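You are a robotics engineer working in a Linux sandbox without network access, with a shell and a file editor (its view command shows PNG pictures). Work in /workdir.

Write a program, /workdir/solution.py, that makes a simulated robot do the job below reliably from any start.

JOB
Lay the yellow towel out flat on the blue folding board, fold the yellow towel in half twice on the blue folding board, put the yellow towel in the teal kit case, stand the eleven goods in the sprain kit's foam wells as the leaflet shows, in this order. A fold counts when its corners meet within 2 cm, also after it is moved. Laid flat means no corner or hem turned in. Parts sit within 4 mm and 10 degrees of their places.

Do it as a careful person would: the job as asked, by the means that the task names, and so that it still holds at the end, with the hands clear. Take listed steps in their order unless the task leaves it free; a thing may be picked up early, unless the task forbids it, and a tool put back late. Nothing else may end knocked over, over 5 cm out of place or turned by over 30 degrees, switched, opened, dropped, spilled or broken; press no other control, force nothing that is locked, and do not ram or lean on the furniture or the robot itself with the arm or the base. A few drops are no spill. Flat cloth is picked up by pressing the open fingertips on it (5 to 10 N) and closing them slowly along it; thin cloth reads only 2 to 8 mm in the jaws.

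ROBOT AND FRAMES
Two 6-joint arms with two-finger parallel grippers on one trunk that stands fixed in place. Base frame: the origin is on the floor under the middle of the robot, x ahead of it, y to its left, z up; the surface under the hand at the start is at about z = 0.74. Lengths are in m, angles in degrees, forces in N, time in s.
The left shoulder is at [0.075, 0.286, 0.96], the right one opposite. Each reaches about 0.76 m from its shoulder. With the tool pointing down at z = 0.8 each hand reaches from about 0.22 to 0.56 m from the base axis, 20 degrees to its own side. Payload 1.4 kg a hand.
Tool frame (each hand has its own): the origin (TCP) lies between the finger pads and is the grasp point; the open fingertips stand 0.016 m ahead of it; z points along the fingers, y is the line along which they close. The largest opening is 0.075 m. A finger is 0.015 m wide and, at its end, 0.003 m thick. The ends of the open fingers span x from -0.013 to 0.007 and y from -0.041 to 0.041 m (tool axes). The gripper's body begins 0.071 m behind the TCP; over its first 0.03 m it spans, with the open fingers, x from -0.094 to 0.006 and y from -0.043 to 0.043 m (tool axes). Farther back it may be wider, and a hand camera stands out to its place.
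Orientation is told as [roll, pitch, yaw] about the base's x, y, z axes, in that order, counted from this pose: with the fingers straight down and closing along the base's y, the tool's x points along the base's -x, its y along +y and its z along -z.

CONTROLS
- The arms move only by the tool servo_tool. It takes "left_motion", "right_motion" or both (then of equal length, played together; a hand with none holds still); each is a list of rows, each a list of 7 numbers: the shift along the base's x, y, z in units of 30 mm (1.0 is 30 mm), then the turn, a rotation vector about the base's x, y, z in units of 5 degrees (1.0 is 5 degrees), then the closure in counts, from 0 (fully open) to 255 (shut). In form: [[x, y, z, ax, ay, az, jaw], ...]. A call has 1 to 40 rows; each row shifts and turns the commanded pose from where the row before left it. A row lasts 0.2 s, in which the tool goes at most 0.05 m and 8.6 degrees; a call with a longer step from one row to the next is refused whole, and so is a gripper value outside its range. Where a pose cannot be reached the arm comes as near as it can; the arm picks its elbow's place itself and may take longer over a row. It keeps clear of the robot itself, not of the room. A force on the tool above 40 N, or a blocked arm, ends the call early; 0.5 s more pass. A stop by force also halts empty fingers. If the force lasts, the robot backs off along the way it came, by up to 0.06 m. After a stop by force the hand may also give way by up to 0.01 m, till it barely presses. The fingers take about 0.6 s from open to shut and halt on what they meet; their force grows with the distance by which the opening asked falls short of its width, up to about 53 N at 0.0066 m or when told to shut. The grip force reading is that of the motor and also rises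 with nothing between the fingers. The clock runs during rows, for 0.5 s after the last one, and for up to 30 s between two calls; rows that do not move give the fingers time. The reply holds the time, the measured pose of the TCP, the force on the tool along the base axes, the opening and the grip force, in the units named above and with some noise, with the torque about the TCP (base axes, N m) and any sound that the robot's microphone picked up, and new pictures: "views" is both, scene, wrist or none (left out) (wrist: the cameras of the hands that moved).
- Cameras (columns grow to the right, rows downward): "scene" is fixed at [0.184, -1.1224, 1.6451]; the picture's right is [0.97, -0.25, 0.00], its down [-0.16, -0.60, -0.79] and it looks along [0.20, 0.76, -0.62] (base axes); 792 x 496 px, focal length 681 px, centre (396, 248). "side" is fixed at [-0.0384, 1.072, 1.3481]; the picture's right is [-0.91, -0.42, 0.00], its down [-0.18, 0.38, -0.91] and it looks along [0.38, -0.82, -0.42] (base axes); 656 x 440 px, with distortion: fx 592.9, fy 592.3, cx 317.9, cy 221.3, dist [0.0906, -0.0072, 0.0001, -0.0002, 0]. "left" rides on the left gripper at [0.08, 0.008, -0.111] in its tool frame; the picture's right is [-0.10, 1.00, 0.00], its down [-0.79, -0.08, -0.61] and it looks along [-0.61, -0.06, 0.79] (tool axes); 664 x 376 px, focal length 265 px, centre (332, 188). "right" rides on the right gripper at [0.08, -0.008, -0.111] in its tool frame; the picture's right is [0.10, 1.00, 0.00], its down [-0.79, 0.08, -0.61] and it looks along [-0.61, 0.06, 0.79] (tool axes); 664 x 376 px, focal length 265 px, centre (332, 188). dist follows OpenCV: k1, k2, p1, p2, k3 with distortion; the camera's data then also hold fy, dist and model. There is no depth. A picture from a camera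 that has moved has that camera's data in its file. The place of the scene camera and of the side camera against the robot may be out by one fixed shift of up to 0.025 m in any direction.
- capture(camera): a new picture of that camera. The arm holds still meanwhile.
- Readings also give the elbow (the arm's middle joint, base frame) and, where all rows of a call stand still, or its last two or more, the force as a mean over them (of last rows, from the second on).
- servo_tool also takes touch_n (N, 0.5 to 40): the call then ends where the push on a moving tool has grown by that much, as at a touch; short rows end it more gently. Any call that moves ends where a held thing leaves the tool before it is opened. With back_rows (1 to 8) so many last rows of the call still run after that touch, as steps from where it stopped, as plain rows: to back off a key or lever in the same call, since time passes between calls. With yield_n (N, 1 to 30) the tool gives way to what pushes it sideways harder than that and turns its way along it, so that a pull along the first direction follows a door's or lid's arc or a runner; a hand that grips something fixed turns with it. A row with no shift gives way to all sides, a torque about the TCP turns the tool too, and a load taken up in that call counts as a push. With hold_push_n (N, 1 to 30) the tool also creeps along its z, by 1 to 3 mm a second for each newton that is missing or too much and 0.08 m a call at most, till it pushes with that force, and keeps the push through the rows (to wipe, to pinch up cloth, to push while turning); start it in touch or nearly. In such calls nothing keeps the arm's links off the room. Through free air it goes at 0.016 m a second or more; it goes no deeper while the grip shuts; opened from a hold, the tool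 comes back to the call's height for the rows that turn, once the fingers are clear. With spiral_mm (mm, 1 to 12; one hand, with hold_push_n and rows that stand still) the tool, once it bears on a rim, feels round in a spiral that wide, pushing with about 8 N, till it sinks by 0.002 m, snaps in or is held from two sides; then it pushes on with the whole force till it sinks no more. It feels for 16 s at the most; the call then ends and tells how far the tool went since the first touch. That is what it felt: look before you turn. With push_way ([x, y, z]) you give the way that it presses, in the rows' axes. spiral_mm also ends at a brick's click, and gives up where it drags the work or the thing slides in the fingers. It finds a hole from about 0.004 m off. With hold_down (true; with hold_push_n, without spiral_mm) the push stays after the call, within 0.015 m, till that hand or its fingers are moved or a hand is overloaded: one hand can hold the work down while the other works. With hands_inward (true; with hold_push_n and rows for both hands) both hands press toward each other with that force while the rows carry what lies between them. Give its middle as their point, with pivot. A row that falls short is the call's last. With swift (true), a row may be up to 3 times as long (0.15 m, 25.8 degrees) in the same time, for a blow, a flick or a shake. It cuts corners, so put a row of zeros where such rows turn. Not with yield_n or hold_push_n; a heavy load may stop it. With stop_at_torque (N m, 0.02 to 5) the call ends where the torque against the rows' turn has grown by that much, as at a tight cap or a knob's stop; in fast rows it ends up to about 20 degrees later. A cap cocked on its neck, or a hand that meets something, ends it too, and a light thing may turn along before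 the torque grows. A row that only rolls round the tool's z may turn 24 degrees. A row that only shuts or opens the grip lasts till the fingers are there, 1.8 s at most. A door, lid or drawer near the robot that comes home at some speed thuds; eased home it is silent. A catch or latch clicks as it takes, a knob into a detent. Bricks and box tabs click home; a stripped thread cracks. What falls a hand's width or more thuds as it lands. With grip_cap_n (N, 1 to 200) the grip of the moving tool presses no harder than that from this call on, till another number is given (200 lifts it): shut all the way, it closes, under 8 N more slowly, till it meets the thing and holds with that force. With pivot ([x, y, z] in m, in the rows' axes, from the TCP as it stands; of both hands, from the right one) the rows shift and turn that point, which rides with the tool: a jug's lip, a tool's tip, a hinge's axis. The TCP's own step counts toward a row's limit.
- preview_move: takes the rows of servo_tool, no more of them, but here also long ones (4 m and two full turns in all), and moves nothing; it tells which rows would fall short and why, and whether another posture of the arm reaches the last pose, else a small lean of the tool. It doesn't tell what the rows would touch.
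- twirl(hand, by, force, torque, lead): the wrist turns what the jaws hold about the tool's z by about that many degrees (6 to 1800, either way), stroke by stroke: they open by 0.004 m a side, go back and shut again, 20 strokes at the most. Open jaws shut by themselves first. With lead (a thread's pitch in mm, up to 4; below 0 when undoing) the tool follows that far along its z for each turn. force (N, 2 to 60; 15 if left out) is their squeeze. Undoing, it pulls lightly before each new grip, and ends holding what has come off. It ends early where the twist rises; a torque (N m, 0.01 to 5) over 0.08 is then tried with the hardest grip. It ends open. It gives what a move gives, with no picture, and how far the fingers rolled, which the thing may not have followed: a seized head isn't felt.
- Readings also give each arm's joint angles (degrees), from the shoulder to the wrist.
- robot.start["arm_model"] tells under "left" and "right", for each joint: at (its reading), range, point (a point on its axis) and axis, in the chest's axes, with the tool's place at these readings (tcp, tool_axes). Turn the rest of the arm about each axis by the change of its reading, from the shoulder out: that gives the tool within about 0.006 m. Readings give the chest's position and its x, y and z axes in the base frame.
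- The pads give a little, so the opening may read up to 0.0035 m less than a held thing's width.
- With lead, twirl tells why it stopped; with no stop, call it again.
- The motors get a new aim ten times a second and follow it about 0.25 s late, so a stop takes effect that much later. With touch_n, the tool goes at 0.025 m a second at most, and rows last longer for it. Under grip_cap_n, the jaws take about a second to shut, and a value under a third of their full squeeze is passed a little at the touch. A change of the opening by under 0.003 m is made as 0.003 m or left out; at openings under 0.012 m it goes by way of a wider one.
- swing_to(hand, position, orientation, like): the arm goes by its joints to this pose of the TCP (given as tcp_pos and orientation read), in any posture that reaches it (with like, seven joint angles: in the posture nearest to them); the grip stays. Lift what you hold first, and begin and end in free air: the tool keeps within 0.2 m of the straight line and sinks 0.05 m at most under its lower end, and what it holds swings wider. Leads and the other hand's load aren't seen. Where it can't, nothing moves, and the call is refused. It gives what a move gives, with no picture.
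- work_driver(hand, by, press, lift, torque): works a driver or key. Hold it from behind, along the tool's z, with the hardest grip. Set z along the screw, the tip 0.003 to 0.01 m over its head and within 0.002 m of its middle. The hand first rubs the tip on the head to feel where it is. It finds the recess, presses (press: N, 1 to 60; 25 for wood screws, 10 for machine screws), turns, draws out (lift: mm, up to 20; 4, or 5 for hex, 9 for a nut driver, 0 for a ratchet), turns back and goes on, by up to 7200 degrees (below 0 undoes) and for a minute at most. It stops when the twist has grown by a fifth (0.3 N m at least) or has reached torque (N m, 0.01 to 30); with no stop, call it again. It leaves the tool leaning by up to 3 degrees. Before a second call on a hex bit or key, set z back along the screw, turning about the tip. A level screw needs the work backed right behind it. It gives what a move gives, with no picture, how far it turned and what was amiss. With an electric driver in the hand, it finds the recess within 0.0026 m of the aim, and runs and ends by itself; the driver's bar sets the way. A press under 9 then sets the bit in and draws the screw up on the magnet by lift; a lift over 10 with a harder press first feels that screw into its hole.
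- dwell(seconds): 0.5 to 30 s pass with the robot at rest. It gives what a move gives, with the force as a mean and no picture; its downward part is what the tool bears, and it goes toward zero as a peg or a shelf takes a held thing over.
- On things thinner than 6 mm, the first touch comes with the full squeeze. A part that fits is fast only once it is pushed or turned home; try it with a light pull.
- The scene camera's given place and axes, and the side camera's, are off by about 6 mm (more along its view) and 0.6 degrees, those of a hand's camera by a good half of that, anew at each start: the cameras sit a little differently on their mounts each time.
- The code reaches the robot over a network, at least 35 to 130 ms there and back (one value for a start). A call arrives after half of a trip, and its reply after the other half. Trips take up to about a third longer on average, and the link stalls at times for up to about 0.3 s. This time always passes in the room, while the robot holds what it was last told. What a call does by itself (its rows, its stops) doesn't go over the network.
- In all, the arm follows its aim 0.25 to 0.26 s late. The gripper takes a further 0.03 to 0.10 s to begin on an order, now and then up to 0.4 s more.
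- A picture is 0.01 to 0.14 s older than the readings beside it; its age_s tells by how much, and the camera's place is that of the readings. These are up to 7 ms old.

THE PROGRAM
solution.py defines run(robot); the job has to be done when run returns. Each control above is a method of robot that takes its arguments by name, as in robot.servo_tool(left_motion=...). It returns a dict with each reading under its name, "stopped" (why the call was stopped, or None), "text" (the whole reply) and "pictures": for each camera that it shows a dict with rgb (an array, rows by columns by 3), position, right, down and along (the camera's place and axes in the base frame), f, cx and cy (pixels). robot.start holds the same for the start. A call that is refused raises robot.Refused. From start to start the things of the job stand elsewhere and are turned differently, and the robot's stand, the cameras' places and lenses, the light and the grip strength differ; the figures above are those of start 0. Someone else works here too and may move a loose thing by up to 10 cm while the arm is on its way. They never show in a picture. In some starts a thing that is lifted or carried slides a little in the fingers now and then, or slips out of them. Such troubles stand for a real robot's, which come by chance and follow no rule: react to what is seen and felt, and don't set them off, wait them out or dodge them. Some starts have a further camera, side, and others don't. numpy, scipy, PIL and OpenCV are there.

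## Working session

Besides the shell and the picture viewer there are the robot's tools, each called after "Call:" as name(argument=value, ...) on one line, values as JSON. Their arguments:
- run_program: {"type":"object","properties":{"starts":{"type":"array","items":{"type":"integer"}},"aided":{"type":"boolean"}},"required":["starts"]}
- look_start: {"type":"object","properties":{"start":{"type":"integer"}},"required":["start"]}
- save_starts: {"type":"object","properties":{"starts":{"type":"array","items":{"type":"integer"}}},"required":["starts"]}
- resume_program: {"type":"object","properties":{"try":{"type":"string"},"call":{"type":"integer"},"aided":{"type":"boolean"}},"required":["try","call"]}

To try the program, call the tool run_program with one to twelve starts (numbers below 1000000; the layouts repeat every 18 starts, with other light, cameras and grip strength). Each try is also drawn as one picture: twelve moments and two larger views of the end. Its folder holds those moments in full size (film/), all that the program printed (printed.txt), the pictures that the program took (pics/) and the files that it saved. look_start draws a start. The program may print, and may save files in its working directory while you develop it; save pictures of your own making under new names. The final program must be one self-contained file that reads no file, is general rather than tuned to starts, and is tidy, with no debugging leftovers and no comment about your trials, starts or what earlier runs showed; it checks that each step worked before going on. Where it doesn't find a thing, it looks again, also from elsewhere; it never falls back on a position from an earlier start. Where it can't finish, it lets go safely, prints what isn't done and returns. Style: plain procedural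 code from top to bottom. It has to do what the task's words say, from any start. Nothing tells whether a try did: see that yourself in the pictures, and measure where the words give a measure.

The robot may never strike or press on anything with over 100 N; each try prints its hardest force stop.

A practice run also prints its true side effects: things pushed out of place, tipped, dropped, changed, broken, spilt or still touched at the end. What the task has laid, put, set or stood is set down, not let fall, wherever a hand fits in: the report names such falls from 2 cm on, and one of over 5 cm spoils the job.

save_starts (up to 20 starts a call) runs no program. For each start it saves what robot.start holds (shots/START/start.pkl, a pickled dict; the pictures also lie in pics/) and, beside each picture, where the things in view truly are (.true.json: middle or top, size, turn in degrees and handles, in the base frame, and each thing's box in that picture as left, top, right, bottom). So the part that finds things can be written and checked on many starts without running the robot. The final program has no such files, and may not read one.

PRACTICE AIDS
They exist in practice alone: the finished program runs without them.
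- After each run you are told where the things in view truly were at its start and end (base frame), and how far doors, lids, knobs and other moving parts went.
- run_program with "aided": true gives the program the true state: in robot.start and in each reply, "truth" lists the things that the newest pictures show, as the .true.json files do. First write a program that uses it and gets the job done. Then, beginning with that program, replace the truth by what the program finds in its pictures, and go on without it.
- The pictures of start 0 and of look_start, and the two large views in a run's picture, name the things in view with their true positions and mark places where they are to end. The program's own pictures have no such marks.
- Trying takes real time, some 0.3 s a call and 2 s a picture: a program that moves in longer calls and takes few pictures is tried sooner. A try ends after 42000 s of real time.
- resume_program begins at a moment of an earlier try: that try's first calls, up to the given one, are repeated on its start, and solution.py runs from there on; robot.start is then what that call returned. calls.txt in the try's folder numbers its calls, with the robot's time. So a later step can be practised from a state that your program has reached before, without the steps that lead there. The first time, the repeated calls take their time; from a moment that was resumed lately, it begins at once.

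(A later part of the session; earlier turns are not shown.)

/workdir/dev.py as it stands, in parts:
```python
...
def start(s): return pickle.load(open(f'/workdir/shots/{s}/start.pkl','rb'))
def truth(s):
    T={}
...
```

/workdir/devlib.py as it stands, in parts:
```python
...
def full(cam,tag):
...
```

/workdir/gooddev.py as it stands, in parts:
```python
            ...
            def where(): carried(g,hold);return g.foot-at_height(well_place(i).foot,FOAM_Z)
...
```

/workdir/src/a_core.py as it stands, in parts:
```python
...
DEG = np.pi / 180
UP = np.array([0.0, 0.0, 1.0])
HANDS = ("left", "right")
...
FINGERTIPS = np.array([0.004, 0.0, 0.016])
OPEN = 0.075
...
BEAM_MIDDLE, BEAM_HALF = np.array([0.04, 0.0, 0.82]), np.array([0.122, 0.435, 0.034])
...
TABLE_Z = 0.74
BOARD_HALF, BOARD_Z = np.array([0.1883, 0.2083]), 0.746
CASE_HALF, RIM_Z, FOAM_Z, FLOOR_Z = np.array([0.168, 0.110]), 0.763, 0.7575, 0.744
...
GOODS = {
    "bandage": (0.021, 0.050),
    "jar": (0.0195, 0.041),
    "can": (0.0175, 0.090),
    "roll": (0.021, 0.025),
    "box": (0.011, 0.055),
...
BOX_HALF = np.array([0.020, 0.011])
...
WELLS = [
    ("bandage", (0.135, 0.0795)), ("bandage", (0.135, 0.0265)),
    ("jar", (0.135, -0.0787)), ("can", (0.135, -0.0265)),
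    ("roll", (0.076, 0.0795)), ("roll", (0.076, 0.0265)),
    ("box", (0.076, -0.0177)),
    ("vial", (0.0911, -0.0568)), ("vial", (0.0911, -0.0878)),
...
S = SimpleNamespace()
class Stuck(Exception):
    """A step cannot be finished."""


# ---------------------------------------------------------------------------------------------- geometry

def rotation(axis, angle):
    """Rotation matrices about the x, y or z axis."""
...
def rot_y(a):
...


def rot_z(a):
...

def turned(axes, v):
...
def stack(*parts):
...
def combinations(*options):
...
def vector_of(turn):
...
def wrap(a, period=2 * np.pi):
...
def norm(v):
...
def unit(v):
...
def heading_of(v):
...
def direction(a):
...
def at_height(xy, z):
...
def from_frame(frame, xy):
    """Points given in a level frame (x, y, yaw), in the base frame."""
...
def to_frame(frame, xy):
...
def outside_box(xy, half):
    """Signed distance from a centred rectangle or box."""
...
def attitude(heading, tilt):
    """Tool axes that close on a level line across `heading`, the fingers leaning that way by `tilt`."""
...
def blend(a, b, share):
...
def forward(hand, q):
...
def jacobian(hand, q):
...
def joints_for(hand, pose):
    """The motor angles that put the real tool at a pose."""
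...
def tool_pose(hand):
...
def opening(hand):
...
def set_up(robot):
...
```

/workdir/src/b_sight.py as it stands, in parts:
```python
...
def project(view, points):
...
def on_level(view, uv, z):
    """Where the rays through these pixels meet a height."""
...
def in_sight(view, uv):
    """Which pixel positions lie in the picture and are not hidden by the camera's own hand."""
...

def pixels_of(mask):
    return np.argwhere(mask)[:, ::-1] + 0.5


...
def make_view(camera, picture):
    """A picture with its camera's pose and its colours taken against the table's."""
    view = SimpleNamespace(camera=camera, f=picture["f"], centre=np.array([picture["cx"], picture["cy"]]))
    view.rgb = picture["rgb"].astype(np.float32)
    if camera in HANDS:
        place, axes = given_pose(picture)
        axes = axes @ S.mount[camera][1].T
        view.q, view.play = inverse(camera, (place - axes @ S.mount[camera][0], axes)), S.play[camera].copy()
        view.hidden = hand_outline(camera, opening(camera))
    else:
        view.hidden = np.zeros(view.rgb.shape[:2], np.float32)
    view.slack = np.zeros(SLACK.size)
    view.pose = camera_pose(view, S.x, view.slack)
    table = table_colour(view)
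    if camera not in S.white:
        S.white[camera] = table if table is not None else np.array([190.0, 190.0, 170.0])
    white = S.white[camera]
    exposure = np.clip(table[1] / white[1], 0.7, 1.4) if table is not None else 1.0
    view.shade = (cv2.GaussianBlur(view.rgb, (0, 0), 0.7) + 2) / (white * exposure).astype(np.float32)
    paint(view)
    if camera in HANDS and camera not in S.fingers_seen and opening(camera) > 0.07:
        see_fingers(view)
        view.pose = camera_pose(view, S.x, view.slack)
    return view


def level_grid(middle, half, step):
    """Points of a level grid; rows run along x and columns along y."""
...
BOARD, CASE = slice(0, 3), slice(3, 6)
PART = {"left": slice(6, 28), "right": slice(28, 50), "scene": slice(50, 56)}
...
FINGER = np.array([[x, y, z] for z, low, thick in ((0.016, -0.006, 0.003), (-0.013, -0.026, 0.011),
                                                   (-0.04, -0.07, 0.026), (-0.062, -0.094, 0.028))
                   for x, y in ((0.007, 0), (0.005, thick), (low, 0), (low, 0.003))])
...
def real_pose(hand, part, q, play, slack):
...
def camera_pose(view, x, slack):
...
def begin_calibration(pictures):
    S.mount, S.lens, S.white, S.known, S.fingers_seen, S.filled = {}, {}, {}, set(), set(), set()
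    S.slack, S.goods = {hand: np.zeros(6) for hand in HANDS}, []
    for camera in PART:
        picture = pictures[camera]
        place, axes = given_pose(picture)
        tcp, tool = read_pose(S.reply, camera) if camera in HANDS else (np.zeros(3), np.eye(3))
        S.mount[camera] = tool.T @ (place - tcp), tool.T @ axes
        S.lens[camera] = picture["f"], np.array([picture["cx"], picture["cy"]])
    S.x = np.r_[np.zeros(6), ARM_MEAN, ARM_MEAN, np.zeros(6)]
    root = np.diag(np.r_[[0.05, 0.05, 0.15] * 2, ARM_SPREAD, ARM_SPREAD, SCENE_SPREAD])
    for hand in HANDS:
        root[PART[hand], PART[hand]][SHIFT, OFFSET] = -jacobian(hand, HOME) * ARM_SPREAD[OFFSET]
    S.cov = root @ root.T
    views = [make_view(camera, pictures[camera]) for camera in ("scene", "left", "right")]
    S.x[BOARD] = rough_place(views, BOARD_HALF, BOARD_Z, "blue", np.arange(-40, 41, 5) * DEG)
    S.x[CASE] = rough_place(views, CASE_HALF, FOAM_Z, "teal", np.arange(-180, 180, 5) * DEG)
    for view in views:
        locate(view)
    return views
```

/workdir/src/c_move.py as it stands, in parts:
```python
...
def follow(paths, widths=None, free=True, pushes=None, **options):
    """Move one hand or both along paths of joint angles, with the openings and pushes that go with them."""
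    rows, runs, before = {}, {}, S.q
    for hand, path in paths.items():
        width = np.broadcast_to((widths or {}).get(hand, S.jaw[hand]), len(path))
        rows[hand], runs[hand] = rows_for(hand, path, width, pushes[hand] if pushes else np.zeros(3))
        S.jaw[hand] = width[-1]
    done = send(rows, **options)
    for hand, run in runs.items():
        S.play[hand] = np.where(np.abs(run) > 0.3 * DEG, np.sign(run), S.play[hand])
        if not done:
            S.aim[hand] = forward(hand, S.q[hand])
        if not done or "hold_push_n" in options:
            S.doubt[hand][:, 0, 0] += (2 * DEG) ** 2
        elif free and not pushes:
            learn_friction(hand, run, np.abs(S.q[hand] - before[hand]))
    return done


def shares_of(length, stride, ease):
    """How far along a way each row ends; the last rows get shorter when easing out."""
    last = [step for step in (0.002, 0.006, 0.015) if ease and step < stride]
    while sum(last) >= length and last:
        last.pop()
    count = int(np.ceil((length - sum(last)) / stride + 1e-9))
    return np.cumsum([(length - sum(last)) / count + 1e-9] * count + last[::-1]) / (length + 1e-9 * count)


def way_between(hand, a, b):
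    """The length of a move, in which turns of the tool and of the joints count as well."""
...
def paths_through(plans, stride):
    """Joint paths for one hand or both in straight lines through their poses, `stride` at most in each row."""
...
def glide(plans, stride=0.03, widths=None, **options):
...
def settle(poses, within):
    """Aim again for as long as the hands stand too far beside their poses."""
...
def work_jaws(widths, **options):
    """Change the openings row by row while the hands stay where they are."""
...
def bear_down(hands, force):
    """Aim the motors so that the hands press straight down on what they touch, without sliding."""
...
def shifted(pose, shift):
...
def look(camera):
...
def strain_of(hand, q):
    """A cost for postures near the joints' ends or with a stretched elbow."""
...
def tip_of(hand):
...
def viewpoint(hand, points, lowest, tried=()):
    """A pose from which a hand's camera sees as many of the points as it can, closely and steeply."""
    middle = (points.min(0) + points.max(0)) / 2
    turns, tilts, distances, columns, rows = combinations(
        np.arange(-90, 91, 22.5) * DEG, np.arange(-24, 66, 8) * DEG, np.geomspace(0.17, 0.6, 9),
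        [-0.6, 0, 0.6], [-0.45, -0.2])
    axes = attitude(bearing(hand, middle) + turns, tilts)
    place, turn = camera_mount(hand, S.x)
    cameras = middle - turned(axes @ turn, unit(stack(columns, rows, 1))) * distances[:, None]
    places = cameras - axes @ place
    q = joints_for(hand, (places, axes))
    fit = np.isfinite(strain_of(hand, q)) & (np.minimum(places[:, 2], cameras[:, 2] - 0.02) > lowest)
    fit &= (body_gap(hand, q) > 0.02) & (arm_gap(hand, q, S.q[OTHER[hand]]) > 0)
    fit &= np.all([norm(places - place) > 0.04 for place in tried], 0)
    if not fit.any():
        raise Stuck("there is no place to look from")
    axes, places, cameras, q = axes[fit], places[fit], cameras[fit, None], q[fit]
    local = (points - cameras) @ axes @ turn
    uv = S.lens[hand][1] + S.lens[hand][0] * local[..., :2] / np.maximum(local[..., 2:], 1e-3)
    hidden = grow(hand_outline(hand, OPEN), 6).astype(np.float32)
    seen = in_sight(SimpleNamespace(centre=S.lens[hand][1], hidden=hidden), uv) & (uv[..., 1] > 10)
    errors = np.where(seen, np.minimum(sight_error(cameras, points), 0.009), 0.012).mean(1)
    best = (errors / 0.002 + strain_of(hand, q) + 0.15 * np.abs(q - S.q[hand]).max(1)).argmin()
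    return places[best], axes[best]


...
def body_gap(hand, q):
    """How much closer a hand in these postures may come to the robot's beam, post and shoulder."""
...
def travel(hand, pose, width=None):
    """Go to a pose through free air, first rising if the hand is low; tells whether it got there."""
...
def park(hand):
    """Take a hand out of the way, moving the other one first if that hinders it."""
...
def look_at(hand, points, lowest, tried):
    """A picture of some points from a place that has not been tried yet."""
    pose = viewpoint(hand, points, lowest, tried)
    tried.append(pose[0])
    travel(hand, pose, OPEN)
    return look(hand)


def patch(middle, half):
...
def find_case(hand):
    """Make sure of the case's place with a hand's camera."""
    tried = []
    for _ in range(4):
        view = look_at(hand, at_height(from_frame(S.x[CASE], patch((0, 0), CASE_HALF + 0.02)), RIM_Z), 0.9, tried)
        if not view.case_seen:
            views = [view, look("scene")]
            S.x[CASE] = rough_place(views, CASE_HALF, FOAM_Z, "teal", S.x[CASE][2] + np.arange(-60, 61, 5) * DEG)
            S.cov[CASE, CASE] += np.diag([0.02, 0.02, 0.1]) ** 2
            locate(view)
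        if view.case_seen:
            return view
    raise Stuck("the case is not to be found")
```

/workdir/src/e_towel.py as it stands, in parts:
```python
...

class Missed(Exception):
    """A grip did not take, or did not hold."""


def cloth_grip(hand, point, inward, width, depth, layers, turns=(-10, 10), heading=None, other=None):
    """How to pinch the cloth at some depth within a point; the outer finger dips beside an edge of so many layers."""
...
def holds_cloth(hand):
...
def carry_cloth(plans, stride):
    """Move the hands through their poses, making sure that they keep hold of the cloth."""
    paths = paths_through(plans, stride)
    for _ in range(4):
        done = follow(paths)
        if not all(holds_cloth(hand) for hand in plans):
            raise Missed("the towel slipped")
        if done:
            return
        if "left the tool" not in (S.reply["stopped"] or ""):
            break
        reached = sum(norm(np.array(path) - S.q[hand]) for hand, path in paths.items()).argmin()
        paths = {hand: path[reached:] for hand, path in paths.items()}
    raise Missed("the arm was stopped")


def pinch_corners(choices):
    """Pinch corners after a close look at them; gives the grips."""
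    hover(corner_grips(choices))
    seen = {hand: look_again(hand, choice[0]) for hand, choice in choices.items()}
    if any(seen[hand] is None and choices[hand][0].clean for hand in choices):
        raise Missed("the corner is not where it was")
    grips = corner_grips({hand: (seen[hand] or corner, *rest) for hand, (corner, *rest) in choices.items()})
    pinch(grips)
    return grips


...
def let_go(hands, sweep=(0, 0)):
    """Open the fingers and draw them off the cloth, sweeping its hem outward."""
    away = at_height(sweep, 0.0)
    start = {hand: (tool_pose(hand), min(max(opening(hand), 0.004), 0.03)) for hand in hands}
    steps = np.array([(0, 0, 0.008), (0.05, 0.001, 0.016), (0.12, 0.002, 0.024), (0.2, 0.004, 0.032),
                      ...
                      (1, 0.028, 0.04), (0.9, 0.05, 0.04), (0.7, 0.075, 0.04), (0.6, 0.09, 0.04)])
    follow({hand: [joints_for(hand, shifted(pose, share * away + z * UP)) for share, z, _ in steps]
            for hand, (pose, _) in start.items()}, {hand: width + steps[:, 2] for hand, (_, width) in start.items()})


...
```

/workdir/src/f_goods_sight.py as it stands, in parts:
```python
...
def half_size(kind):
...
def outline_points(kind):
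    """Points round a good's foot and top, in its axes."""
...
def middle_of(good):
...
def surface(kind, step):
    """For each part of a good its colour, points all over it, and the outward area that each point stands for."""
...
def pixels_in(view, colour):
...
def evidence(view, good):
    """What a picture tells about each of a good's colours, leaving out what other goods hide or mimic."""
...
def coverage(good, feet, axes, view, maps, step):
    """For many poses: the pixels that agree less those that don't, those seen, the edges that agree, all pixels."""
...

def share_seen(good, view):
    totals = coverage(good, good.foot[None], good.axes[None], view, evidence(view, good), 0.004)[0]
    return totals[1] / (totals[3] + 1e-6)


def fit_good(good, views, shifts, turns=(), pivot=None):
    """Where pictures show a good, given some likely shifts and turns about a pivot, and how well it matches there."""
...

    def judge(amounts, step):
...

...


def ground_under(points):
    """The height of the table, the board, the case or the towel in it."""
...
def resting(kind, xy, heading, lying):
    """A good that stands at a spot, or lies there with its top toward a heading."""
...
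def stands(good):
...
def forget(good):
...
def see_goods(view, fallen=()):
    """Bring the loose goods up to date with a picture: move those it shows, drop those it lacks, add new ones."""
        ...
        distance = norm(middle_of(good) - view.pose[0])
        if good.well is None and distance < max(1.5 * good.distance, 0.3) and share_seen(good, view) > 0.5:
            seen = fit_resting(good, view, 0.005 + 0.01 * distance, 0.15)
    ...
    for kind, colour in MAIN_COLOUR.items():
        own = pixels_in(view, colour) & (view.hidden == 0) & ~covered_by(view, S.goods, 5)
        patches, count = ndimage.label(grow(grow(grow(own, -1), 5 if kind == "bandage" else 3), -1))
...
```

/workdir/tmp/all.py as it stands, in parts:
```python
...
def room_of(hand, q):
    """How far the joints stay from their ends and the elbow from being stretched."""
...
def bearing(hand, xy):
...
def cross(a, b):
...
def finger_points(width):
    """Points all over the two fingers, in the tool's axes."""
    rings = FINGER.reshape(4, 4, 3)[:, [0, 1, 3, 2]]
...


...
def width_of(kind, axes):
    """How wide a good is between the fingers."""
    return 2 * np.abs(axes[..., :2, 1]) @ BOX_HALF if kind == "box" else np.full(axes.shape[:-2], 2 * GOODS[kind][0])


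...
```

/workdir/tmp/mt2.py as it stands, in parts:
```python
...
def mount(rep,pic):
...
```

```bash
cd /workdir && cp src/g_goods.py tmp/g_goods_v1.py && cat > src/g_goods.py <<'E'


# --------------------------------------------------------------------------------------- planning a grip
# A hold is the right tool's pose in a good's axes. A place is a foot and axes that a good is to have.

PAD = np.array([0.001, 0.0, 0.010])
GRIP_DEPTH = {"bandage": 0.016, "jar": 0.013, "can": 0.022, "roll": 0.005, "box": 0.017, "vial": 0.015}
HEADINGS, TILTS = np.arange(0, 360, 7.5) * DEG, np.arange(-60, 71, 2.5) * DEG
FINGER_GAP = 0.006


def distance_to(good, points):
    half = half_size(good.kind)
    local = (points - good.foot) @ good.axes - half * UP
    if good.kind == "box":
        return outside_box(local, half)
    return outside_box(stack(norm(local[..., :2]), local[..., 2]), half[1:])


def finger_points(width):
    """Points all over the two fingers, in the tool's axes."""
    rings = FINGER.reshape(4, 4, 3)
    rings = np.vstack([np.linspace(a, b, count, endpoint=False) for a, b, count in zip(rings, rings[1:], (4, 3, 2))]
                      + [rings[3:]])
    backs = np.linspace(rings[:, 1], rings[:, 3], 5).reshape(-1, 3)
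    points = np.vstack([rings[:, 0], backs]) + [0, width / 2, 0]
    return np.vstack([points, points * [1, -1, 1]])


def body_points():
    """Points on the underside of the right hand's body and round its camera, in the tool's axes."""
    palm = stack(*combinations(np.linspace(-0.094, 0.006, 6), np.linspace(-0.045, 0.045, 6), [-0.06]))
    back = stack(*combinations([-0.094, 0.006], np.linspace(-0.045, 0.045, 4), [-0.08, -0.1, -0.13, -0.16]))
    camera = S.mount["right"][0] + stack(*combinations(*[(-0.012, 0.012)] * 3))
    return np.vstack([palm, back, camera, S.mount["right"][0] - np.outer([0.03, 0.05], [1, 0, 0])])


def placed(points, pose):
    return pose[0][..., None, :] + points @ np.swapaxes(pose[1], -1, -2)


def goods_gap(points, but):
    """The least distance from each set of points to all the goods but one."""
    near = [good for good in S.goods if good is not but and norm(points[..., :2] - good.foot[:2]).min() < 0.12]
    return np.min([np.full(points.shape[:-2], 0.05)] + [distance_to(good, points).min(-1) for good in near], 0)


def ground_gap(points):
    return (points[..., 2] - ground_under(points)).min(-1)


def leaflet_line():
    """The leaflet stands beyond this x and leans away from the robot."""
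    return S.x[BOARD][0] + BOARD_HALF[0] + 0.02


def crowding(gap, wanted):
    return np.where(gap > 0, 3 * np.maximum(1 - gap / wanted, 0) ** 2, np.inf)


def holds_on(kind, depth):
    """The holds on a good for each tilt and each heading that its shape allows."""
    headings = np.arange(4) * np.pi / 2 if kind == "box" else HEADINGS
    axes = attitude(headings, TILTS[:, None])
    return (GOODS[kind][1] - depth) * UP - axes @ PAD, axes


def width_of(kind, hold):
    """How wide a good is between the fingers."""
    return 2 * np.where((kind == "box") & (np.abs(hold[1][..., 0, 1]) > 0.7), BOX_HALF[0], GOODS[kind][0])


def pose_at(place, hold):
    return place.foot + turned(place.axes, hold[0]), place.axes @ hold[1]


def hold_costs(good, place, holds, gap):
    """What it costs to have holds on a good at places, with the fingers `gap` from its sides."""
    tcp, axes = pose_at(place, holds)
    q, above = (joints_for("right", (tcp + rise * UP, axes)) for rise in (0, 0.08))
    cost = np.maximum(2 * strain_of("right", q), strain_of("right", above))
    cost += crowding(np.minimum(body_gap("right", q), body_gap("right", above)), 0.01) / 3
    widths = np.broadcast_to(width_of(good.kind, holds), cost.shape)
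    farthest = max(leaflet_line(), place.foot[..., 0].max() + 0.03)
    for width in np.unique(widths):
        for part, air in ((finger_points(width + 2 * gap), 0.0), (body_points(), 0.007)):
            pick = np.isfinite(cost) & (widths == width)
            if pick.any():
                points = placed(part, (tcp[pick], axes[pick]))
                ahead = (farthest + 0.35 * (points[..., 2] - TABLE_Z) - points[..., 0]).min(-1)
                cost[pick] += crowding(goods_gap(points, good) - air, 0.009) + crowding(ahead, 0.006) / 3
                cost[pick] += crowding(ground_gap(points) - (air or -0.005), 0.006) / 2
    sight = np.linspace(S.mount["right"][0], PAD + 0.02 * UP, 12)[2:-2]
    return cost + 0.7 * (goods_gap(placed(sight, (tcp, axes)), good) < 0.006)


def well_place(index):
    foot = at_height(from_frame(S.x[CASE], WELLS[index][1]), FLOOR_Z)
    return SimpleNamespace(foot=foot, axes=rot_z(S.x[CASE][2]))


def entry(index, ways):
    """The places by which a good enters its well: leaning toward a way, low edge first, on to the wall, upright."""
    kind, well = WELLS[index][0], well_place(index)
    lean, bias = (16 if kind == "vial" else 12) * DEG, 0.004 if kind == "box" else 0.003
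    dip = lean * norm(half_size(kind)[:2]) / np.sqrt(2) * (1.35 if kind == "box" else 1)
    way = rot_z(ways + S.x[CASE][2])
    stops = [(-bias, dip + 0.009, 1), (-bias, dip + 0.0025, 1), (-bias, -0.0015, 1), (0.002, -0.0045, 1),
             (0.003, -0.008, 0.35), (0.001, FLOOR_Z - FOAM_Z, 0)]
    return [SimpleNamespace(foot=at_height(well.foot, FOAM_Z + z) + along * way[..., 0],
                            axes=way @ rot_y(share * lean) @ rot_z(-ways)) for along, z, share in stops]


def entry_costs(good, index, holds):
    """The ways in which a good may lean into a well, and what each costs with each of some holds."""
    ways = (np.arange(4) + 0.5) * np.pi / 2 if good.kind == "box" else np.arange(8) * np.pi / 4
    place = entry(index, ways[:, None])[3]
    skin = placed(np.vstack([points for _, points, _ in surface(good.kind, 0.004)]), (place.foot, place.axes))
    sideways = direction(ways) @ holds[1][:, :2, 1].T
    return ways, hold_costs(good, place, holds, 0) + crowding(goods_gap(skin, good), 0.004) - 0.5 * sideways ** 2 + 0.5


def free_spots(good):
    """A few roomy spots on the table that the right hand reaches with ease."""
    spots = at_height(level_grid((0.39, -0.35), (0.09, 0.18), 0.03).reshape(-1, 2), TABLE_Z)
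    room = np.minimum(goods_gap(spots[:, None] + 0.01 * UP, good),
                      outside_box(to_frame(S.x[CASE], spots), CASE_HALF) - 0.02)
    return spots[np.argsort(0.03 * norm(spots[:, :2] - [0.38, -0.36]) - room)[:8:2]]


def plan_move(good, index=None):
    """The cheapest way to move a good to a well or else to a free spot: its cost and the holds at both ends."""
    places = [SimpleNamespace(foot=spot, axes=np.eye(3)) for spot in free_spots(good)]
    best = SimpleNamespace(cost=np.inf)
    for depth, extra in ((GRIP_DEPTH[good.kind], 0), (0.45 * GRIP_DEPTH[good.kind], 1.5)):
        if best.cost < extra:
            break
        holds = holds_on(good.kind, depth)
        taking = hold_costs(good, good, holds, FINGER_GAP) + extra + 1 - good.match
        taking += ((TILTS[:, None] - 12 * DEG) / (50 * DEG if index is None else 25 * DEG)) ** 2
        taking += 20 * (good.axes @ holds[1])[..., 2, 1] ** 2
        turns = np.arange(taking.shape[1])
        turns = np.abs(wrap(turns - turns[:, None], len(turns)))
        changes = np.where((good.kind == "box") & (turns % 2 == 1), np.inf, 0.003 * turns)
        for place in places if index is None else [well_place(index)]:
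            pairs = taking[:, :, None] + hold_costs(good, place, holds, 0.0025)[:, None] + changes
            costs = pairs.min(1)
            pick = np.unravel_index(np.argsort(costs, None)[:80], costs.shape)
            costs = costs[pick]
            if index is not None:
                costs += entry_costs(good, index, (holds[0][pick], holds[1][pick]))[1].min(0)
            if costs.min() < best.cost:
                tilt, second = np.array(pick)[:, costs.argmin()]
                take, leave = ((holds[0][tilt, i], holds[1][tilt, i]) for i in (pairs[tilt, :, second].argmin(), second))
                best = SimpleNamespace(cost=costs.min(), good=good, index=index, take=take, leave=leave)
    return best


def plan_for(index):
    """The next move toward filling a well: straight there, or by way of a free spot where the grip is awkward."""
    loose = [good for good in S.goods if good.well is None]
    fitting = [good for good in loose if good.kind == WELLS[index][0]]
    best = min((plan_move(good, index) for good in fitting), key=lambda plan: plan.cost)
    neighbours = [good for good in loose if any(0 < norm(good.foot - other.foot) < 0.09 for other in fitting)]
    for goods, limit in ((fitting, 3.5), (neighbours, 99)):
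        if best.cost > limit:
            plans = [plan_move(good) for good in goods if not getattr(good, "shifted", False)]
            best = min([best] + plans, key=lambda plan: plan.cost + 1.5 * (plan is not best))
    if not np.isfinite(best.cost):
        raise Stuck(f"there is no way to take the {WELLS[index][0]}")
    return best


# ------------------------------------------------------------------------------------- handling the goods

def cross_over(pose, width):
    """Take the right hand to a pose: up, over all that stands in the way and clear of the leaflet, and down."""
    now, held = tool_pose("right"), S.held
    points = [finger_points(max(width, opening("right"))), body_points()]
    points = np.vstack(points + ([(outline_points(held.kind) - held.hold[0]) @ held.hold[1]] if held else []))
    turning = norm(vector_of(pose[1] @ now[1].T)) > 30 * DEG or norm(pose[0] - now[0]) > 0.05
    for height in np.arange(0, 0.25, 0.012) + min(now[0][2], pose[0][2]):
        ends = [(np.array([np.clip(0.21, x, x + 0.02), y, max(z, height)]), axes) for (x, y, z), axes in (now, pose)]
        inner = [(np.r_[np.clip(place[0], 0.23, leaflet_line() - 0.11), place[1:]], axes) for place, axes in ends]
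        route = [ends[0], *inner * turning, ends[1]]
        across = np.vstack([np.linspace(joints_for("right", a), joints_for("right", b),
                                        3 * int(np.ceil(way_between("right", a, b) / 0.035)) + 1)[1:]
                            for a, b in zip(route, route[1:])] + [joints_for("right", ends[1])] * 3)
        swept = placed(points, real_pose("right", S.x[PART["right"]], across, S.play["right"], S.slack["right"]))
        if min(goods_gap(swept, held).min(), ground_gap(swept).min()) > 0.014:
            break
    rise = paths_through({"right": [ends[0]]}, 0.025)["right"]
    sink = [joints_for("right", blend(ends[1], pose, share))
            for share in shares_of(way_between("right", ends[1], pose), 0.025, True)]
    path = rise + list(across[2:-3:3]) + sink
    done = pursue({"right": path}, {"right": np.where(np.arange(len(path)) < len(rise), S.jaw["right"], width)})
    check_hold()
    return done


def check_hold():
    """Keep the held good's pose up to date with the hand, and notice when it has slipped out."""
    good = S.held
    if good:
        tcp, axes = tool_pose("right")
        good.axes = axes @ good.hold[1].T
        good.foot = tcp - good.axes @ good.hold[0]
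        if opening("right") < 0.5 * width_of(good.kind, good.hold):
            S.held, S.search = None, tcp[:2]
            forget(good)
            raise Missed("a good has slipped out")


def look_at_goods():
    """A picture by the right hand, with the seated goods following the case and the held one the hand."""
    check_hold()
    view = look("right")
    check_hold()
    for good in S.goods:
        if good.well is not None:
            vars(good).update(vars(well_place(good.well)))
    return view


def look_from_above(points, tried, lowest=0.92):
    pose = viewpoint("right", points, lowest, tried)
    tried.append(pose[0])
    cross_over(pose, OPEN)
    return look_at_goods()


def missing_kinds():
    known = [good.kind for good in S.goods]
    return [kind for kind in GOODS if known.count(kind) < [each for each, _ in WELLS].count(kind)]


def find_goods():
    """Look over the table from one place after another, beginning where one went missing, till all are known."""
    spots, tried, rounds = [], [], 0
    while missing_kinds():
        if not len(spots):
            if rounds == 3:
                raise Stuck("not to be found: " + ", ".join(missing_kinds()))
            spots = level_grid((0.48, -0.3 + 0.1 * rounds), (0.3, 0.26 + 0.16 * rounds), 0.04).reshape(-1, 2)
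            spots, rounds = at_height(spots, TABLE_Z + 0.03), rounds + 1
        middle = spots[norm(spots[:, :2] - S.search).argmin()]
        view = look_from_above(spots[norm(spots - middle) < 0.17], tried)
        see_goods(view, missing_kinds() if S.handled or rounds > 1 else ())
        seen = in_sight(view, project(view, spots)) & (norm(spots - view.pose[0]) < 0.45)
        spots = spots[~seen & (norm(spots - middle) > 0.05)]


def headroom(good):
    """How far the hand has to rise from its hold for the fingertips to clear a good."""
    return placed(outline_points(good.kind), (good.foot, good.axes))[:, 2].max() + 0.014


def take(plan):
    """Grip a good after a close look at it."""
    good, width = plan.good, float(width_of(plan.good.kind, plan.take))
    S.handled, S.search = True, good.foot[:2]
    for _ in range(2):
        pose = pose_at(good, plan.take)
        rise = headroom(good) - (pose[0] + pose[1] @ FINGERTIPS)[2]
        cross_over(shifted(pose, rise * UP), width + 2 * FINGER_GAP)
        see_goods(look_at_goods())
        if not any(each is good for each in S.goods):
            raise Missed("a good is not where it was")
        if norm(pose_at(good, plan.take)[0] + rise * UP - tool_pose("right")[0]) < 0.012:
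            break
    if not np.isfinite(hold_costs(good, good, (plan.take[0][None], plan.take[1][None]), FINGER_GAP - 0.002)).all():
        raise Missed("there is no room for the fingers")
    pose = pose_at(good, plan.take)
    pursue(paths_through({"right": [shifted(pose, (rise - 0.006) * UP)]}, 0.01))
    settle({"right": shifted(pose, (rise - 0.006) * UP)}, 0.003)
    if glide({"right": [pose]}, 0.01) and norm(tool_pose("right")[0] - pose[0]) < 0.008:
        work_jaws({"right": [0, 0]}, grip_cap_n=14 if good.kind == "box" else 18, free=False)
    if not -0.0055 < opening("right") - width < 0.004:
        work_jaws({"right": [width + 2 * FINGER_GAP] * 3}, free=False)
        pursue(paths_through({"right": [shifted(tool_pose("right"), rise * UP)]}, 0.012))
        forget(good)
        raise Missed("the fingers did not close on the good")
    off, across = good.axes.T @ (tool_pose("right")[0] - pose[0]), plan.take[1][:, 1]
    off = plan.leave[1] @ plan.take[1].T @ (off - across * (off @ across))
    good.hold, good.doubt, S.held = (plan.leave[0] + off, plan.leave[1]), 1 if stands(good) else 2.5, good
    check_hold()


def look_in_hand():
    """See how the held good really sits between the fingers."""
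    view, good = look_at_goods(), S.held
    tcp, axes = tool_pose("right")
    across, up = axes[:, 1], good.axes[:, 2]
    for doubt in np.array([good.doubt, 4]) * (0.6 if good.kind == "roll" else 1):
        shifts = [0.005 * doubt * up, 0.004 * doubt * np.cross(across, up), 0.002 * across]
        seen = fit_good(good, [view], shifts, [0.05 * doubt * across], tcp + axes @ PAD)
        if seen.match > 0.42 and seen.shown > 0.25:
            good.hold, good.doubt = (seen.axes.T @ (tcp - seen.foot), seen.axes.T @ axes), 1
            break
    check_hold()
    return view


def release():
    """Press the held good home, open the fingers as far as there is room, and lift them off."""
    good, width = S.held, float(width_of(S.held.kind, S.held.hold))
    bear_down(["right"], 2)
    check_hold()
    gap = np.clip(goods_gap(placed(finger_points(width), tool_pose("right")), good) - 0.003, 0.0028, FINGER_GAP)
    work_jaws({"right": [width + 2 * gap] * 3}, free=False)
    S.held = None
    pursue(paths_through({"right": [shifted(tool_pose("right"), (headroom(good) - tip_of("right")[2]) * UP)]}, 0.01))


def set_down():
    """Stand the held good on a free spot of the table, or lay it there if the hold does not allow that."""
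    good = S.held
    spots = np.repeat(free_spots(good), len(HEADINGS), 0)
    turns = rot_z(np.resize(HEADINGS, len(spots)))
    costs = np.r_[[hold_costs(good, SimpleNamespace(foot=spots + lift * UP, axes=turns @ axes), good.hold, FINGER_GAP)
                   for axes, lift in ((np.eye(3), 0), (good.axes, GOODS[good.kind][0]))]]
    askew, best = np.unravel_index((costs + [[0], [20]]).argmin(), costs.shape)
    place = SimpleNamespace(foot=spots[best], axes=turns[best] @ (good.axes if askew else np.eye(3)))
    place.foot[2] -= (outline_points(good.kind) @ place.axes[2]).min()
    cross_over(shifted(pose_at(place, good.hold), 0.016 * UP), 0)
    look_in_hand()
    glide({"right": [shifted(pose_at(place, good.hold), -0.002 * UP)]}, 0.005, free=False)
    release()
    vars(good).update(vars(resting(good.kind, good.foot[:2], heading_of(good.axes[:, 0]), False)), shifted=True)
    S.search = good.foot[:2]
    see_goods(look_at_goods())


def shows_case(view):
    """Whether a picture has the case, or the goods in it, where they are thought to be."""
    looks = [agreement(good, view) for good in S.goods if good.well is not None]
    return view.case_seen or any(shown > 0.3 and match > 0.35 for shown, match in looks)


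def has_entered(good, index):
    """Whether the whole foot of the held good is down in a well."""
    rim = placed(outline_points(good.kind), (good.foot, good.axes))[:16]
    return rim[:, 2].max() < FOAM_Z - 0.004 and norm((good.foot - well_place(index).foot)[:2]) < 0.006


def seat(index):
    """Lower the held good into a well, trying other ways of leaning it until it is seen to be in."""
    good, failures = S.held, 0
    for _ in range(6):
        ways, costs = entry_costs(good, index, (good.hold[0][None], good.hold[1][None]))
        choice = (costs[:, 0] + failures).argmin()
        if not np.isfinite(costs[choice, 0]):
            break
        cross_over(pose_at(entry(index, ways[choice])[0], good.hold), 0)
        if not shows_case(look_in_hand()):
            cross_over((at_height(tool_pose("right")[0], 0.94), tool_pose("right")[1]), 0)
            find_case("right")
            continue
        stops = [pose_at(place, good.hold) for place in entry(index, ways[choice])]
        if norm(stops[0][0] - tool_pose("right")[0]) > 0.015:
            continue
        glide({"right": stops[1:2]}, 0.006)
        settle({"right": stops[1]}, 0.002)
        glide({"right": stops[2:]}, 0.005, free=False)
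        look_in_hand()
        if has_entered(good, index):
            glide({"right": [shifted(tool_pose("right"), min(FLOOR_Z - good.foot[2], 0) * UP)]}, 0.005, free=False)
            release()
            vars(good).update(vars(well_place(index)), well=index)
            return S.filled.add(index)
        failures = failures + 0.7 * (np.arange(len(ways)) == choice)
        pursue(paths_through({"right": [shifted(tool_pose("right"), 0.016 * UP)]}, 0.006), free=False)
    raise Missed("a good does not go into its well")


def sits_well(good, views):
    """Whether pictures show a good upright and down in its well."""
    seen = fit_good(good, views, np.eye(3) * 0.002, np.eye(3)[:2] * 0.1, good.foot + 0.01 * UP)
    off, sight = 2 * (middle_of(seen) - middle_of(good)) + good.foot - seen.foot, unit(good.foot - views[-1].pose[0])
    leeway = 1.3 if len(views) > 1 else 1
    return (seen.shown > 0.3 and seen.match > 0.36 / leeway and abs(seen.foot[2] - FLOOR_Z) < 0.0042 * leeway
            and seen.axes[2, 2] > np.cos((12 if good.kind == "roll" else 8) * DEG * leeway)
            and norm(off - sight * (off @ sight)) < 0.0048 * leeway)


def check_seated(good, view):
    """Make sure that a good sits in its well, looking from elsewhere if in doubt; if not, it counts as loose again."""
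    views, tried = [view], []
    for _ in range(3):
        if sits_well(good, views):
            return
        tried += list(tool_pose("right")[0] + np.vstack([np.eye(3), -np.eye(3)]) * 0.04)
        views.append(look_from_above(at_height(patch(good.foot, 0.06), FOAM_Z + 0.02), tried, 0.88))
    if not sits_well(good, views[1:]):
        seen = fit_good(good, views, np.eye(3) * 0.007, np.eye(3)[:2] * 0.3)
        S.filled.remove(good.well)
        vars(good).update(vars(seen), well=None, shifted=False, distance=0.0)
        if seen.match < 0.4:
            S.search = good.foot[:2]
            forget(good)


def stand_goods():
    """Fill the wells in the leaflet's order, and look at them all once more at the end."""
    S.search, S.handled = np.array([0.4, -0.3]), False
    park("left")
    find_case("right")
    for _ in range(4 * len(WELLS)):
        try:
            if S.held:
                set_down()
            find_goods()
            if len(S.filled) < len(WELLS):
                plan = plan_for(min(set(range(len(WELLS))) - S.filled))
                take(plan)
                if plan.index is not None:
                    seat(plan.index)
                    check_seated(plan.good, look_at_goods())
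            else:
                view = look_from_above(at_height(from_frame(S.x[CASE], patch((0.1, 0), (0.06, 0.11))), FOAM_Z), [])
                for good in [good for good in S.goods if good.well is not None]:
                    check_seated(good, view)
                if len(S.filled) == len(WELLS):
                    return
        except Missed:
            continue
    raise Stuck("the goods do not come to stand in their wells")
E
python - <<'E'
p='/workdir/src/f_goods_sight.py';s=open(p).read()
old=s[s.index('def share_seen'):s.index('def fit_good')]
new='''def agreement(good, view):
    """What share of a good is in a picture's sight, and how well that matches the picture."""
    totals = coverage(good, good.foot[None], good.axes[None], view, evidence(view, good), 0.004)[0]
    return totals[1] / (totals[3] + 1e-6), totals[0] / (totals[1] + 0.05 * totals[3] + 1e-6)


'''
s=s.replace(old,new)
s=s.replace("and share_seen(good, view) > 0.5:","and agreement(good, view)[0] > 0.4:")
s=s.replace("own = pixels_in(view, colour) & (view.hidden == 0) &","own = pixels_in(view, colour) & ~view.yellow & (view.hidden == 0) &")
old=s[s.index('            twins = '):]
new='''            if seen and all(norm(middle_of(good) - middle_of(seen)) > 0.018 + 0.02 * seen.distance for good in S.goods):
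                S.goods.append(SimpleNamespace(well=None, shifted=False, **vars(seen)))
'''
s=s.replace(old,new)
open(p,'w').write(s)
p='/workdir/src/g_goods.py';s=open(p).read()
s=s.replace('if not getattr(good, "shifted", False)','if not good.shifted');open(p,'w').write(s)

p='/workdir/src/a_core.py';s=open(p).read()
s=s.replace('''    """A step cannot be finished."""
''','''    """A step cannot be finished."""


class Missed(Exception):
    """A grip did not take, or did not hold."""
''')
s=s.replace('''def pixels_of(mask):''','''def behind_beam(camera, points):
    """Which points the robot's beam hides from a camera's place."""
    _, side, top = BEAM_MIDDLE + BEAM_HALF
    share = (top - points[..., 2:]) / np.maximum(camera[..., 2:] - points[..., 2:], 1e-3)
    crossing = points + share * (camera - points)
    return (crossing[..., 0] < BEAM_MIDDLE[0] + BEAM_HALF[0]) & (np.abs(crossing[..., 1]) < side)


def pixels_of(mask):''')
s=s.replace('''        view.pose = camera_pose(view, S.x, view.slack)
    return view
''','''        view.pose = camera_pose(view, S.x, view.slack)
    view.hidden[behind_beam(view.pose[0], on_level(view, np.indices(view.hidden.shape[::-1]).T, TABLE_Z))] = 1
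    return view
''')
open(p,'w').write(s)
p='/workdir/src/e_towel.py';s=open(p).read()
s=s.replace('''class Missed(Exception):
    """A grip did not take, or did not hold."""


''','')
old=s[s.index('    paths = paths_through(plans, stride)\n    for _ in range(4):'):s.index('def pinch_corners')]
new='''    done = pursue(paths_through(plans, stride))
    if not all(holds_cloth(hand) for hand in plans):
        raise Missed("the towel slipped")
    if not done:
        raise Missed("the arm was stopped")


'''
s=s.replace(old,new)
s=s.replace('''    follow({hand: [joints_for(hand, shifted(pose, share * away''','''    pursue({hand: [joints_for(hand, shifted(pose, share * away''')
open(p,'w').write(s)
p='/workdir/src/b_sight.py';s=open(p).read()
s=s.replace("S.slack, S.goods = {hand: np.zeros(6) for hand in HANDS}, []","S.slack, S.goods, S.held = {hand: np.zeros(6) for hand in HANDS}, [], None")
open(p,'w').write(s)
p='/workdir/src/c_move.py';s=open(p).read()
s=s.replace('''            S.aim[hand] = forward(hand, S.q[hand])
''','''            S.aim[hand] = forward(hand, S.q[hand] + (0 if S.reply["stopped"] else S.friction[hand] * S.play[hand]))
''')
s=s.replace('''def shares_of(length''','''def pursue(paths, widths=None, **options):
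    """Follow paths to their ends, going on where an arm only lags, and swerving where it comes too near the robot."""
    paths = {hand: np.array(path) for hand, path in paths.items()}
    widths = {hand: np.broadcast_to((widths or {}).get(hand, S.jaw[hand]), len(path)) for hand, path in paths.items()}
    for _ in range(5):
        if follow(paths, widths, **options):
            return True
        stop = S.reply["stopped"]
        if stop and "blocked" not in stop and "left the tool" not in stop:
            break
        if any(S.jaw[hand] == 0 and opening(hand) < 0.001 for hand in paths):
            break
        reached = sum(norm(path - S.q[hand]) for hand, path in paths.items()).argmin() + (not stop)
        if not stop and all(norm(forward(hand, path[-1])[0] - forward(hand, S.q[hand])[0]) < 0.02
                            for hand, path in paths.items()):
            return True
        for hand, path in paths.items():
            paths[hand], widths[hand] = path[min(reached, len(path) - 1):], widths[hand][min(reached, len(path) - 1):]
            if "robot's body" in S.reply["text"]:
                fading = np.maximum(1 - np.arange(len(paths[hand])) / 8, 0)[:, None]
                paths[hand] = paths[hand] + fading * (np.linalg.pinv(jacobian(hand, S.q[hand])) @ [0.012, 0, 0])
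    return False


def shares_of(length''')
s=s.replace("hidden=hidden), uv) & (uv[..., 1] > 10)\n","hidden=hidden), uv) & (uv[..., 1] > 10)\n    seen &= ~behind_beam(cameras, points)\n")
s=s.replace("    travel(hand, pose, OPEN)\n    return look(hand)","    travel(hand, pose, 0 if S.held else OPEN)\n    return look(hand)")
s=s.replace("CASE_HALF + 0.02)), RIM_Z), 0.9, tried)","CASE_HALF + 0.02)), RIM_Z), 0.93, tried)")
open(p,'w').write(s)
E
cat > tmp/feas.py <<'E'
import sys,time;sys.path.insert(0,'/workdir')
exec(open('/workdir/lib.py').read())
import dev
def true_goods(T):
    return [SimpleNamespace(kind=k,foot=np.array(t['centre'])-GOODS[k][1]/2*UP,axes=rot_z((t['yaw']+90)*DEG),well=None,shifted=False,match=.8) for t in T for k in [t['name'].split()[-1]] if k in GOODS]
for s in map(int,sys.argv[1:]):
    st=dev.start(s);set_up(SimpleNamespace(start=st));begin_calibration(st['pictures']);S.goods=true_goods(dev.truth(s));out=[];t0=time.time();i=0
    while i<11:
        try: p=plan_for(i)
        except Stuck as e: out.append('STUCK '+str(e));break
        g=p.good;tl=lambda h:np.arctan2(-h[1][2,0],-h[1][2,2])/DEG
        out.append('%s%s%d:%.1f'%(g.kind[:2],'' if p.index is not None else '*',-tl(p.take),p.cost))
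        if p.index is None: g.foot=free_spots(g)[0];g.axes=np.eye(3);g.shifted=True
        else: vars(g).update(vars(well_place(i)),well=i);i+=1
    print(s,len(S.goods),' '.join(out),'%.0fs'%(time.time()-t0),flush=True)
E
(python tmp/feas.py 0 1 2 3 4 5 6 7 8 > tmp/f1.txt 2>&1 & python tmp/feas.py 9 10 11 12 13 14 15 16 17 > tmp/f2.txt 2>&1; wait); cat tmp/f1.txt tmp/f2.txt
```

```text
0 11 ba-35:1.2 ba-37:1.3 ja-35:1.2 ca-29:0.9 ro-25:0.8 ro-37:1.9 bo-22:0.6 vi-25:0.5 vi-20:0.5 vi-14:0.2 vi-25:0.7 11s
1 11 ba-25:0.6 ba-25:0.5 ja-17:0.3 ca-22:0.4 ro-17:0.5 ro-14:0.5 bo-32:1.3 vi-20:0.3 vi-27:0.7 vi-35:1.2 vi-47:2.5 17s
2 11 ba-45:2.1 ba-37:1.4 ja-29:0.8 ca-32:1.0 ro-35:1.5 ro-27:1.0 bo-27:0.9 vi-25:0.5 vi-20:0.4 vi-17:0.3 vi-17:0.5 13s
3 11 ba-29:0.9 ba25:3.2 ja-12:0.2 ca-20:0.3 ro-22:0.7 ro-14:0.6 bo-22:0.6 vi-14:0.3 vi-12:0.2 vi-14:0.2 vi-17:0.5 16s
4 11 ba-22:0.4 ba-17:0.3 ja-20:0.3 ca-14:0.2 ro-5:0.4 ro-22:0.6 bo-7:2.9 vi-14:0.3 vi-12:0.2 vi-32:1.0 vi-35:1.3 15s
5 11 ba-20:0.4 ba2:0.6 ja-12:0.2 ca-17:0.3 ro-5:0.3 ro-5:0.4 bo-22:1.2 vi-14:0.3 vi-12:0.2 vi-22:0.4 vi-29:1.0 15s
6 11 ba-50:2.8 ba-45:2.2 ja-35:1.2 ca-40:1.7 ro-37:1.8 ro-32:1.3 bo-37:1.9 vi-27:0.8 vi-27:0.7 vi-22:0.5 vi-22:0.5 12s
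7 11 ba-35:1.1 ba-27:0.7 ja-14:0.2 ca-22:0.4 ro-25:0.8 ro*17:0.6 ro-20:0.7 bo-22:0.6 vi-14:0.3 vi-12:0.2 vi-14:0.2 vi-32:1.0 19s
8 11 ba-17:0.3 ba0:0.6 ja-12:0.2 ca-20:0.3 ro-5:0.3 ro-14:0.5 bo-22:0.6 vi-14:0.3 vi-12:0.2 vi-14:0.2 vi-17:0.5 19s
9 11 ba-32:0.9 ba-27:0.7 ja-20:0.3 ca-37:1.4 ro-22:0.8 ro-22:0.8 bo-47:2.8 vi-20:0.3 vi-12:0.2 vi-35:1.8 vi*-59:1.8 vi-17:0.5 23s
10 11 ba-50:2.7 ba*-57:1.2 ba-42:2.0 ja-32:0.9 ca-37:1.5 ro-40:1.9 ro-32:1.3 bo-29:1.1 vi-27:0.6 vi-25:0.6 vi-22:0.4 vi-25:0.7 17s
11 11 ba-22:0.4 ba5:0.9 ja-17:0.5 ca-14:0.2 ro-7:0.5 ro-14:0.5 bo-22:0.6 vi-14:0.3 vi-12:0.2 vi-14:0.2 vi-20:0.5 16s
12 11 ba-29:0.8 ba-25:0.6 ja-14:0.2 ca-25:0.5 ro-20:0.7 ro-14:0.5 bo-22:0.7 vi-14:0.3 vi-12:0.2 vi-14:0.2 vi-32:1.0 16s
13 11 ba-35:1.3 ba-35:1.2 ja-27:0.6 ca-32:0.9 ro-25:0.8 ro-22:0.7 STUCK there is no way to take the box 5s
14 11 ba-42:1.9 ba-37:1.4 ja-25:0.6 ca-32:1.0 ro-32:1.4 ro-27:0.9 bo-22:0.7 vi-25:0.5 vi-20:0.4 vi-17:0.3 vi-20:0.5 15s
15 11 ba-29:0.8 ba-25:0.6 ja-14:0.2 ca-40:1.7 ro-22:0.7 ro-22:0.7 bo-22:0.6 vi-14:0.3 vi-12:0.2 vi-14:0.2 vi22:3.2 15s
16 11 ba-29:0.8 ba-25:0.6 ja-25:0.6 ca-40:1.6 ro-20:0.7 ro-17:0.5 bo-22:0.6 vi-14:0.3 vi-12:0.2 vi-32:1.0 vi-35:1.4 16s
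17 11 ba-40:1.6 ba-37:1.7 ja-22:0.5 ca-29:0.8 ro-29:1.1 ro-40:2.0 bo-22:0.6 vi-22:0.5 vi-17:0.3 vi-25:0.5 vi-40:1.9 17s
```

```bash
cd /workdir && cat > tmp/f3.py <<'E'
import sys;sys.argv=sys.argv[:1];exec(open('/workdir/tmp/feas.py').read())
np.set_printoptions(precision=3,suppress=True,linewidth=200)
s=13;st=dev.start(s);set_up(SimpleNamespace(start=st));begin_calibration(st['pictures']);S.goods=true_goods(dev.truth(s))
g=[g for g in S.goods if g.kind=='box'][0];print(g.foot,heading_of(g.axes[:,0])/DEG,bearing('right',g.foot)/DEG,[(o.kind,o.foot[:2]) for o in S.goods if norm(o.foot-g.foot)<.2],leaflet_line())
S.goods=[o for o in S.goods if o.kind in('box','vial')]
for dep in (.017,.008):
  h=holds_on('box',dep);tcp,ax=pose_at(g,h);q=joints_for('right',(tcp,ax));qa=joints_for('right',(tcp+.08*UP,ax))
  for t in range(38,53,2):
    for k in range(4):
        if room_of('right',q[t,k])>-9*DEG:
            b=placed(body_points(),(tcp[t,k],ax[t,k]));f=placed(finger_points(.04),(tcp[t,k],ax[t,k]))
            print(dep,round(TILTS[t]/DEG),k,(q[t,k]/DEG).round(),round(room_of('right',q[t,k])/DEG,1),round(room_of('right',qa[t,k])/DEG,1),'gnd',ground_gap(b).round(3),'goods',goods_gap(b,g).round(3),goods_gap(f,g).round(3),hold_costs(g,g,h,.006)[t,k])
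for s in range(18):
    G=true_goods(dev.truth(s));print(s,max((round(norm(g.foot[:2]-[.06,-.3]),3),g.kind) for g in G),end='; ')
E
python tmp/f3.py
```

```text
[ 0.773 -0.393  0.74 ] 75.0 -7.431407971172509 [('box', array([ 0.773, -0.393])), ('vial', array([ 0.64 , -0.323]))] 0.6608853812548183
0.017 65 3 [ -6.  85. -57.   1.  -8.   4.] -0.5 -1.0 gnd 0.001 goods 0.022 0.05 inf
0.017 70 3 [ -5.  82. -47. -12.  -8.   4.] 4.9 5.8 gnd -0.011 goods 0.022 0.05 inf
0.008 65 3 [ -6.  84. -57.   2.  -8.   4.] -0.2 -1.7 gnd 0.01 goods 0.022 0.05 inf
0.008 70 3 [ -5.  80. -46. -11.  -8.   4.] 5.2 5.6 gnd -0.002 goods 0.022 0.05 inf
0 (np.float64(0.598), 'roll'); 1 (np.float64(0.646), 'vial'); 2 (np.float64(0.577), 'jar'); 3 (np.float64(0.496), 'vial'); 4 (np.float64(0.602), 'vial'); 5 (np.float64(0.573), 'vial'); 6 (np.float64(0.56), 'bandage'); 7 (np.float64(0.582), 'vial'); 8 (np.float64(0.508), 'can'); 9 (np.float64(0.672), 'vial'); 10 (np.float64(0.677), 'bandage'); 11 (np.float64(0.507), 'bandage'); 12 (np.float64(0.58), 'vial'); 13 (np.float64(0.719), 'box'); 14 (np.float64(0.56), 'can'); 15 (np.float64(0.613), 'can'); 16 (np.float64(0.585), 'can'); 17 (np.float64(0.615), 'roll'); 
```

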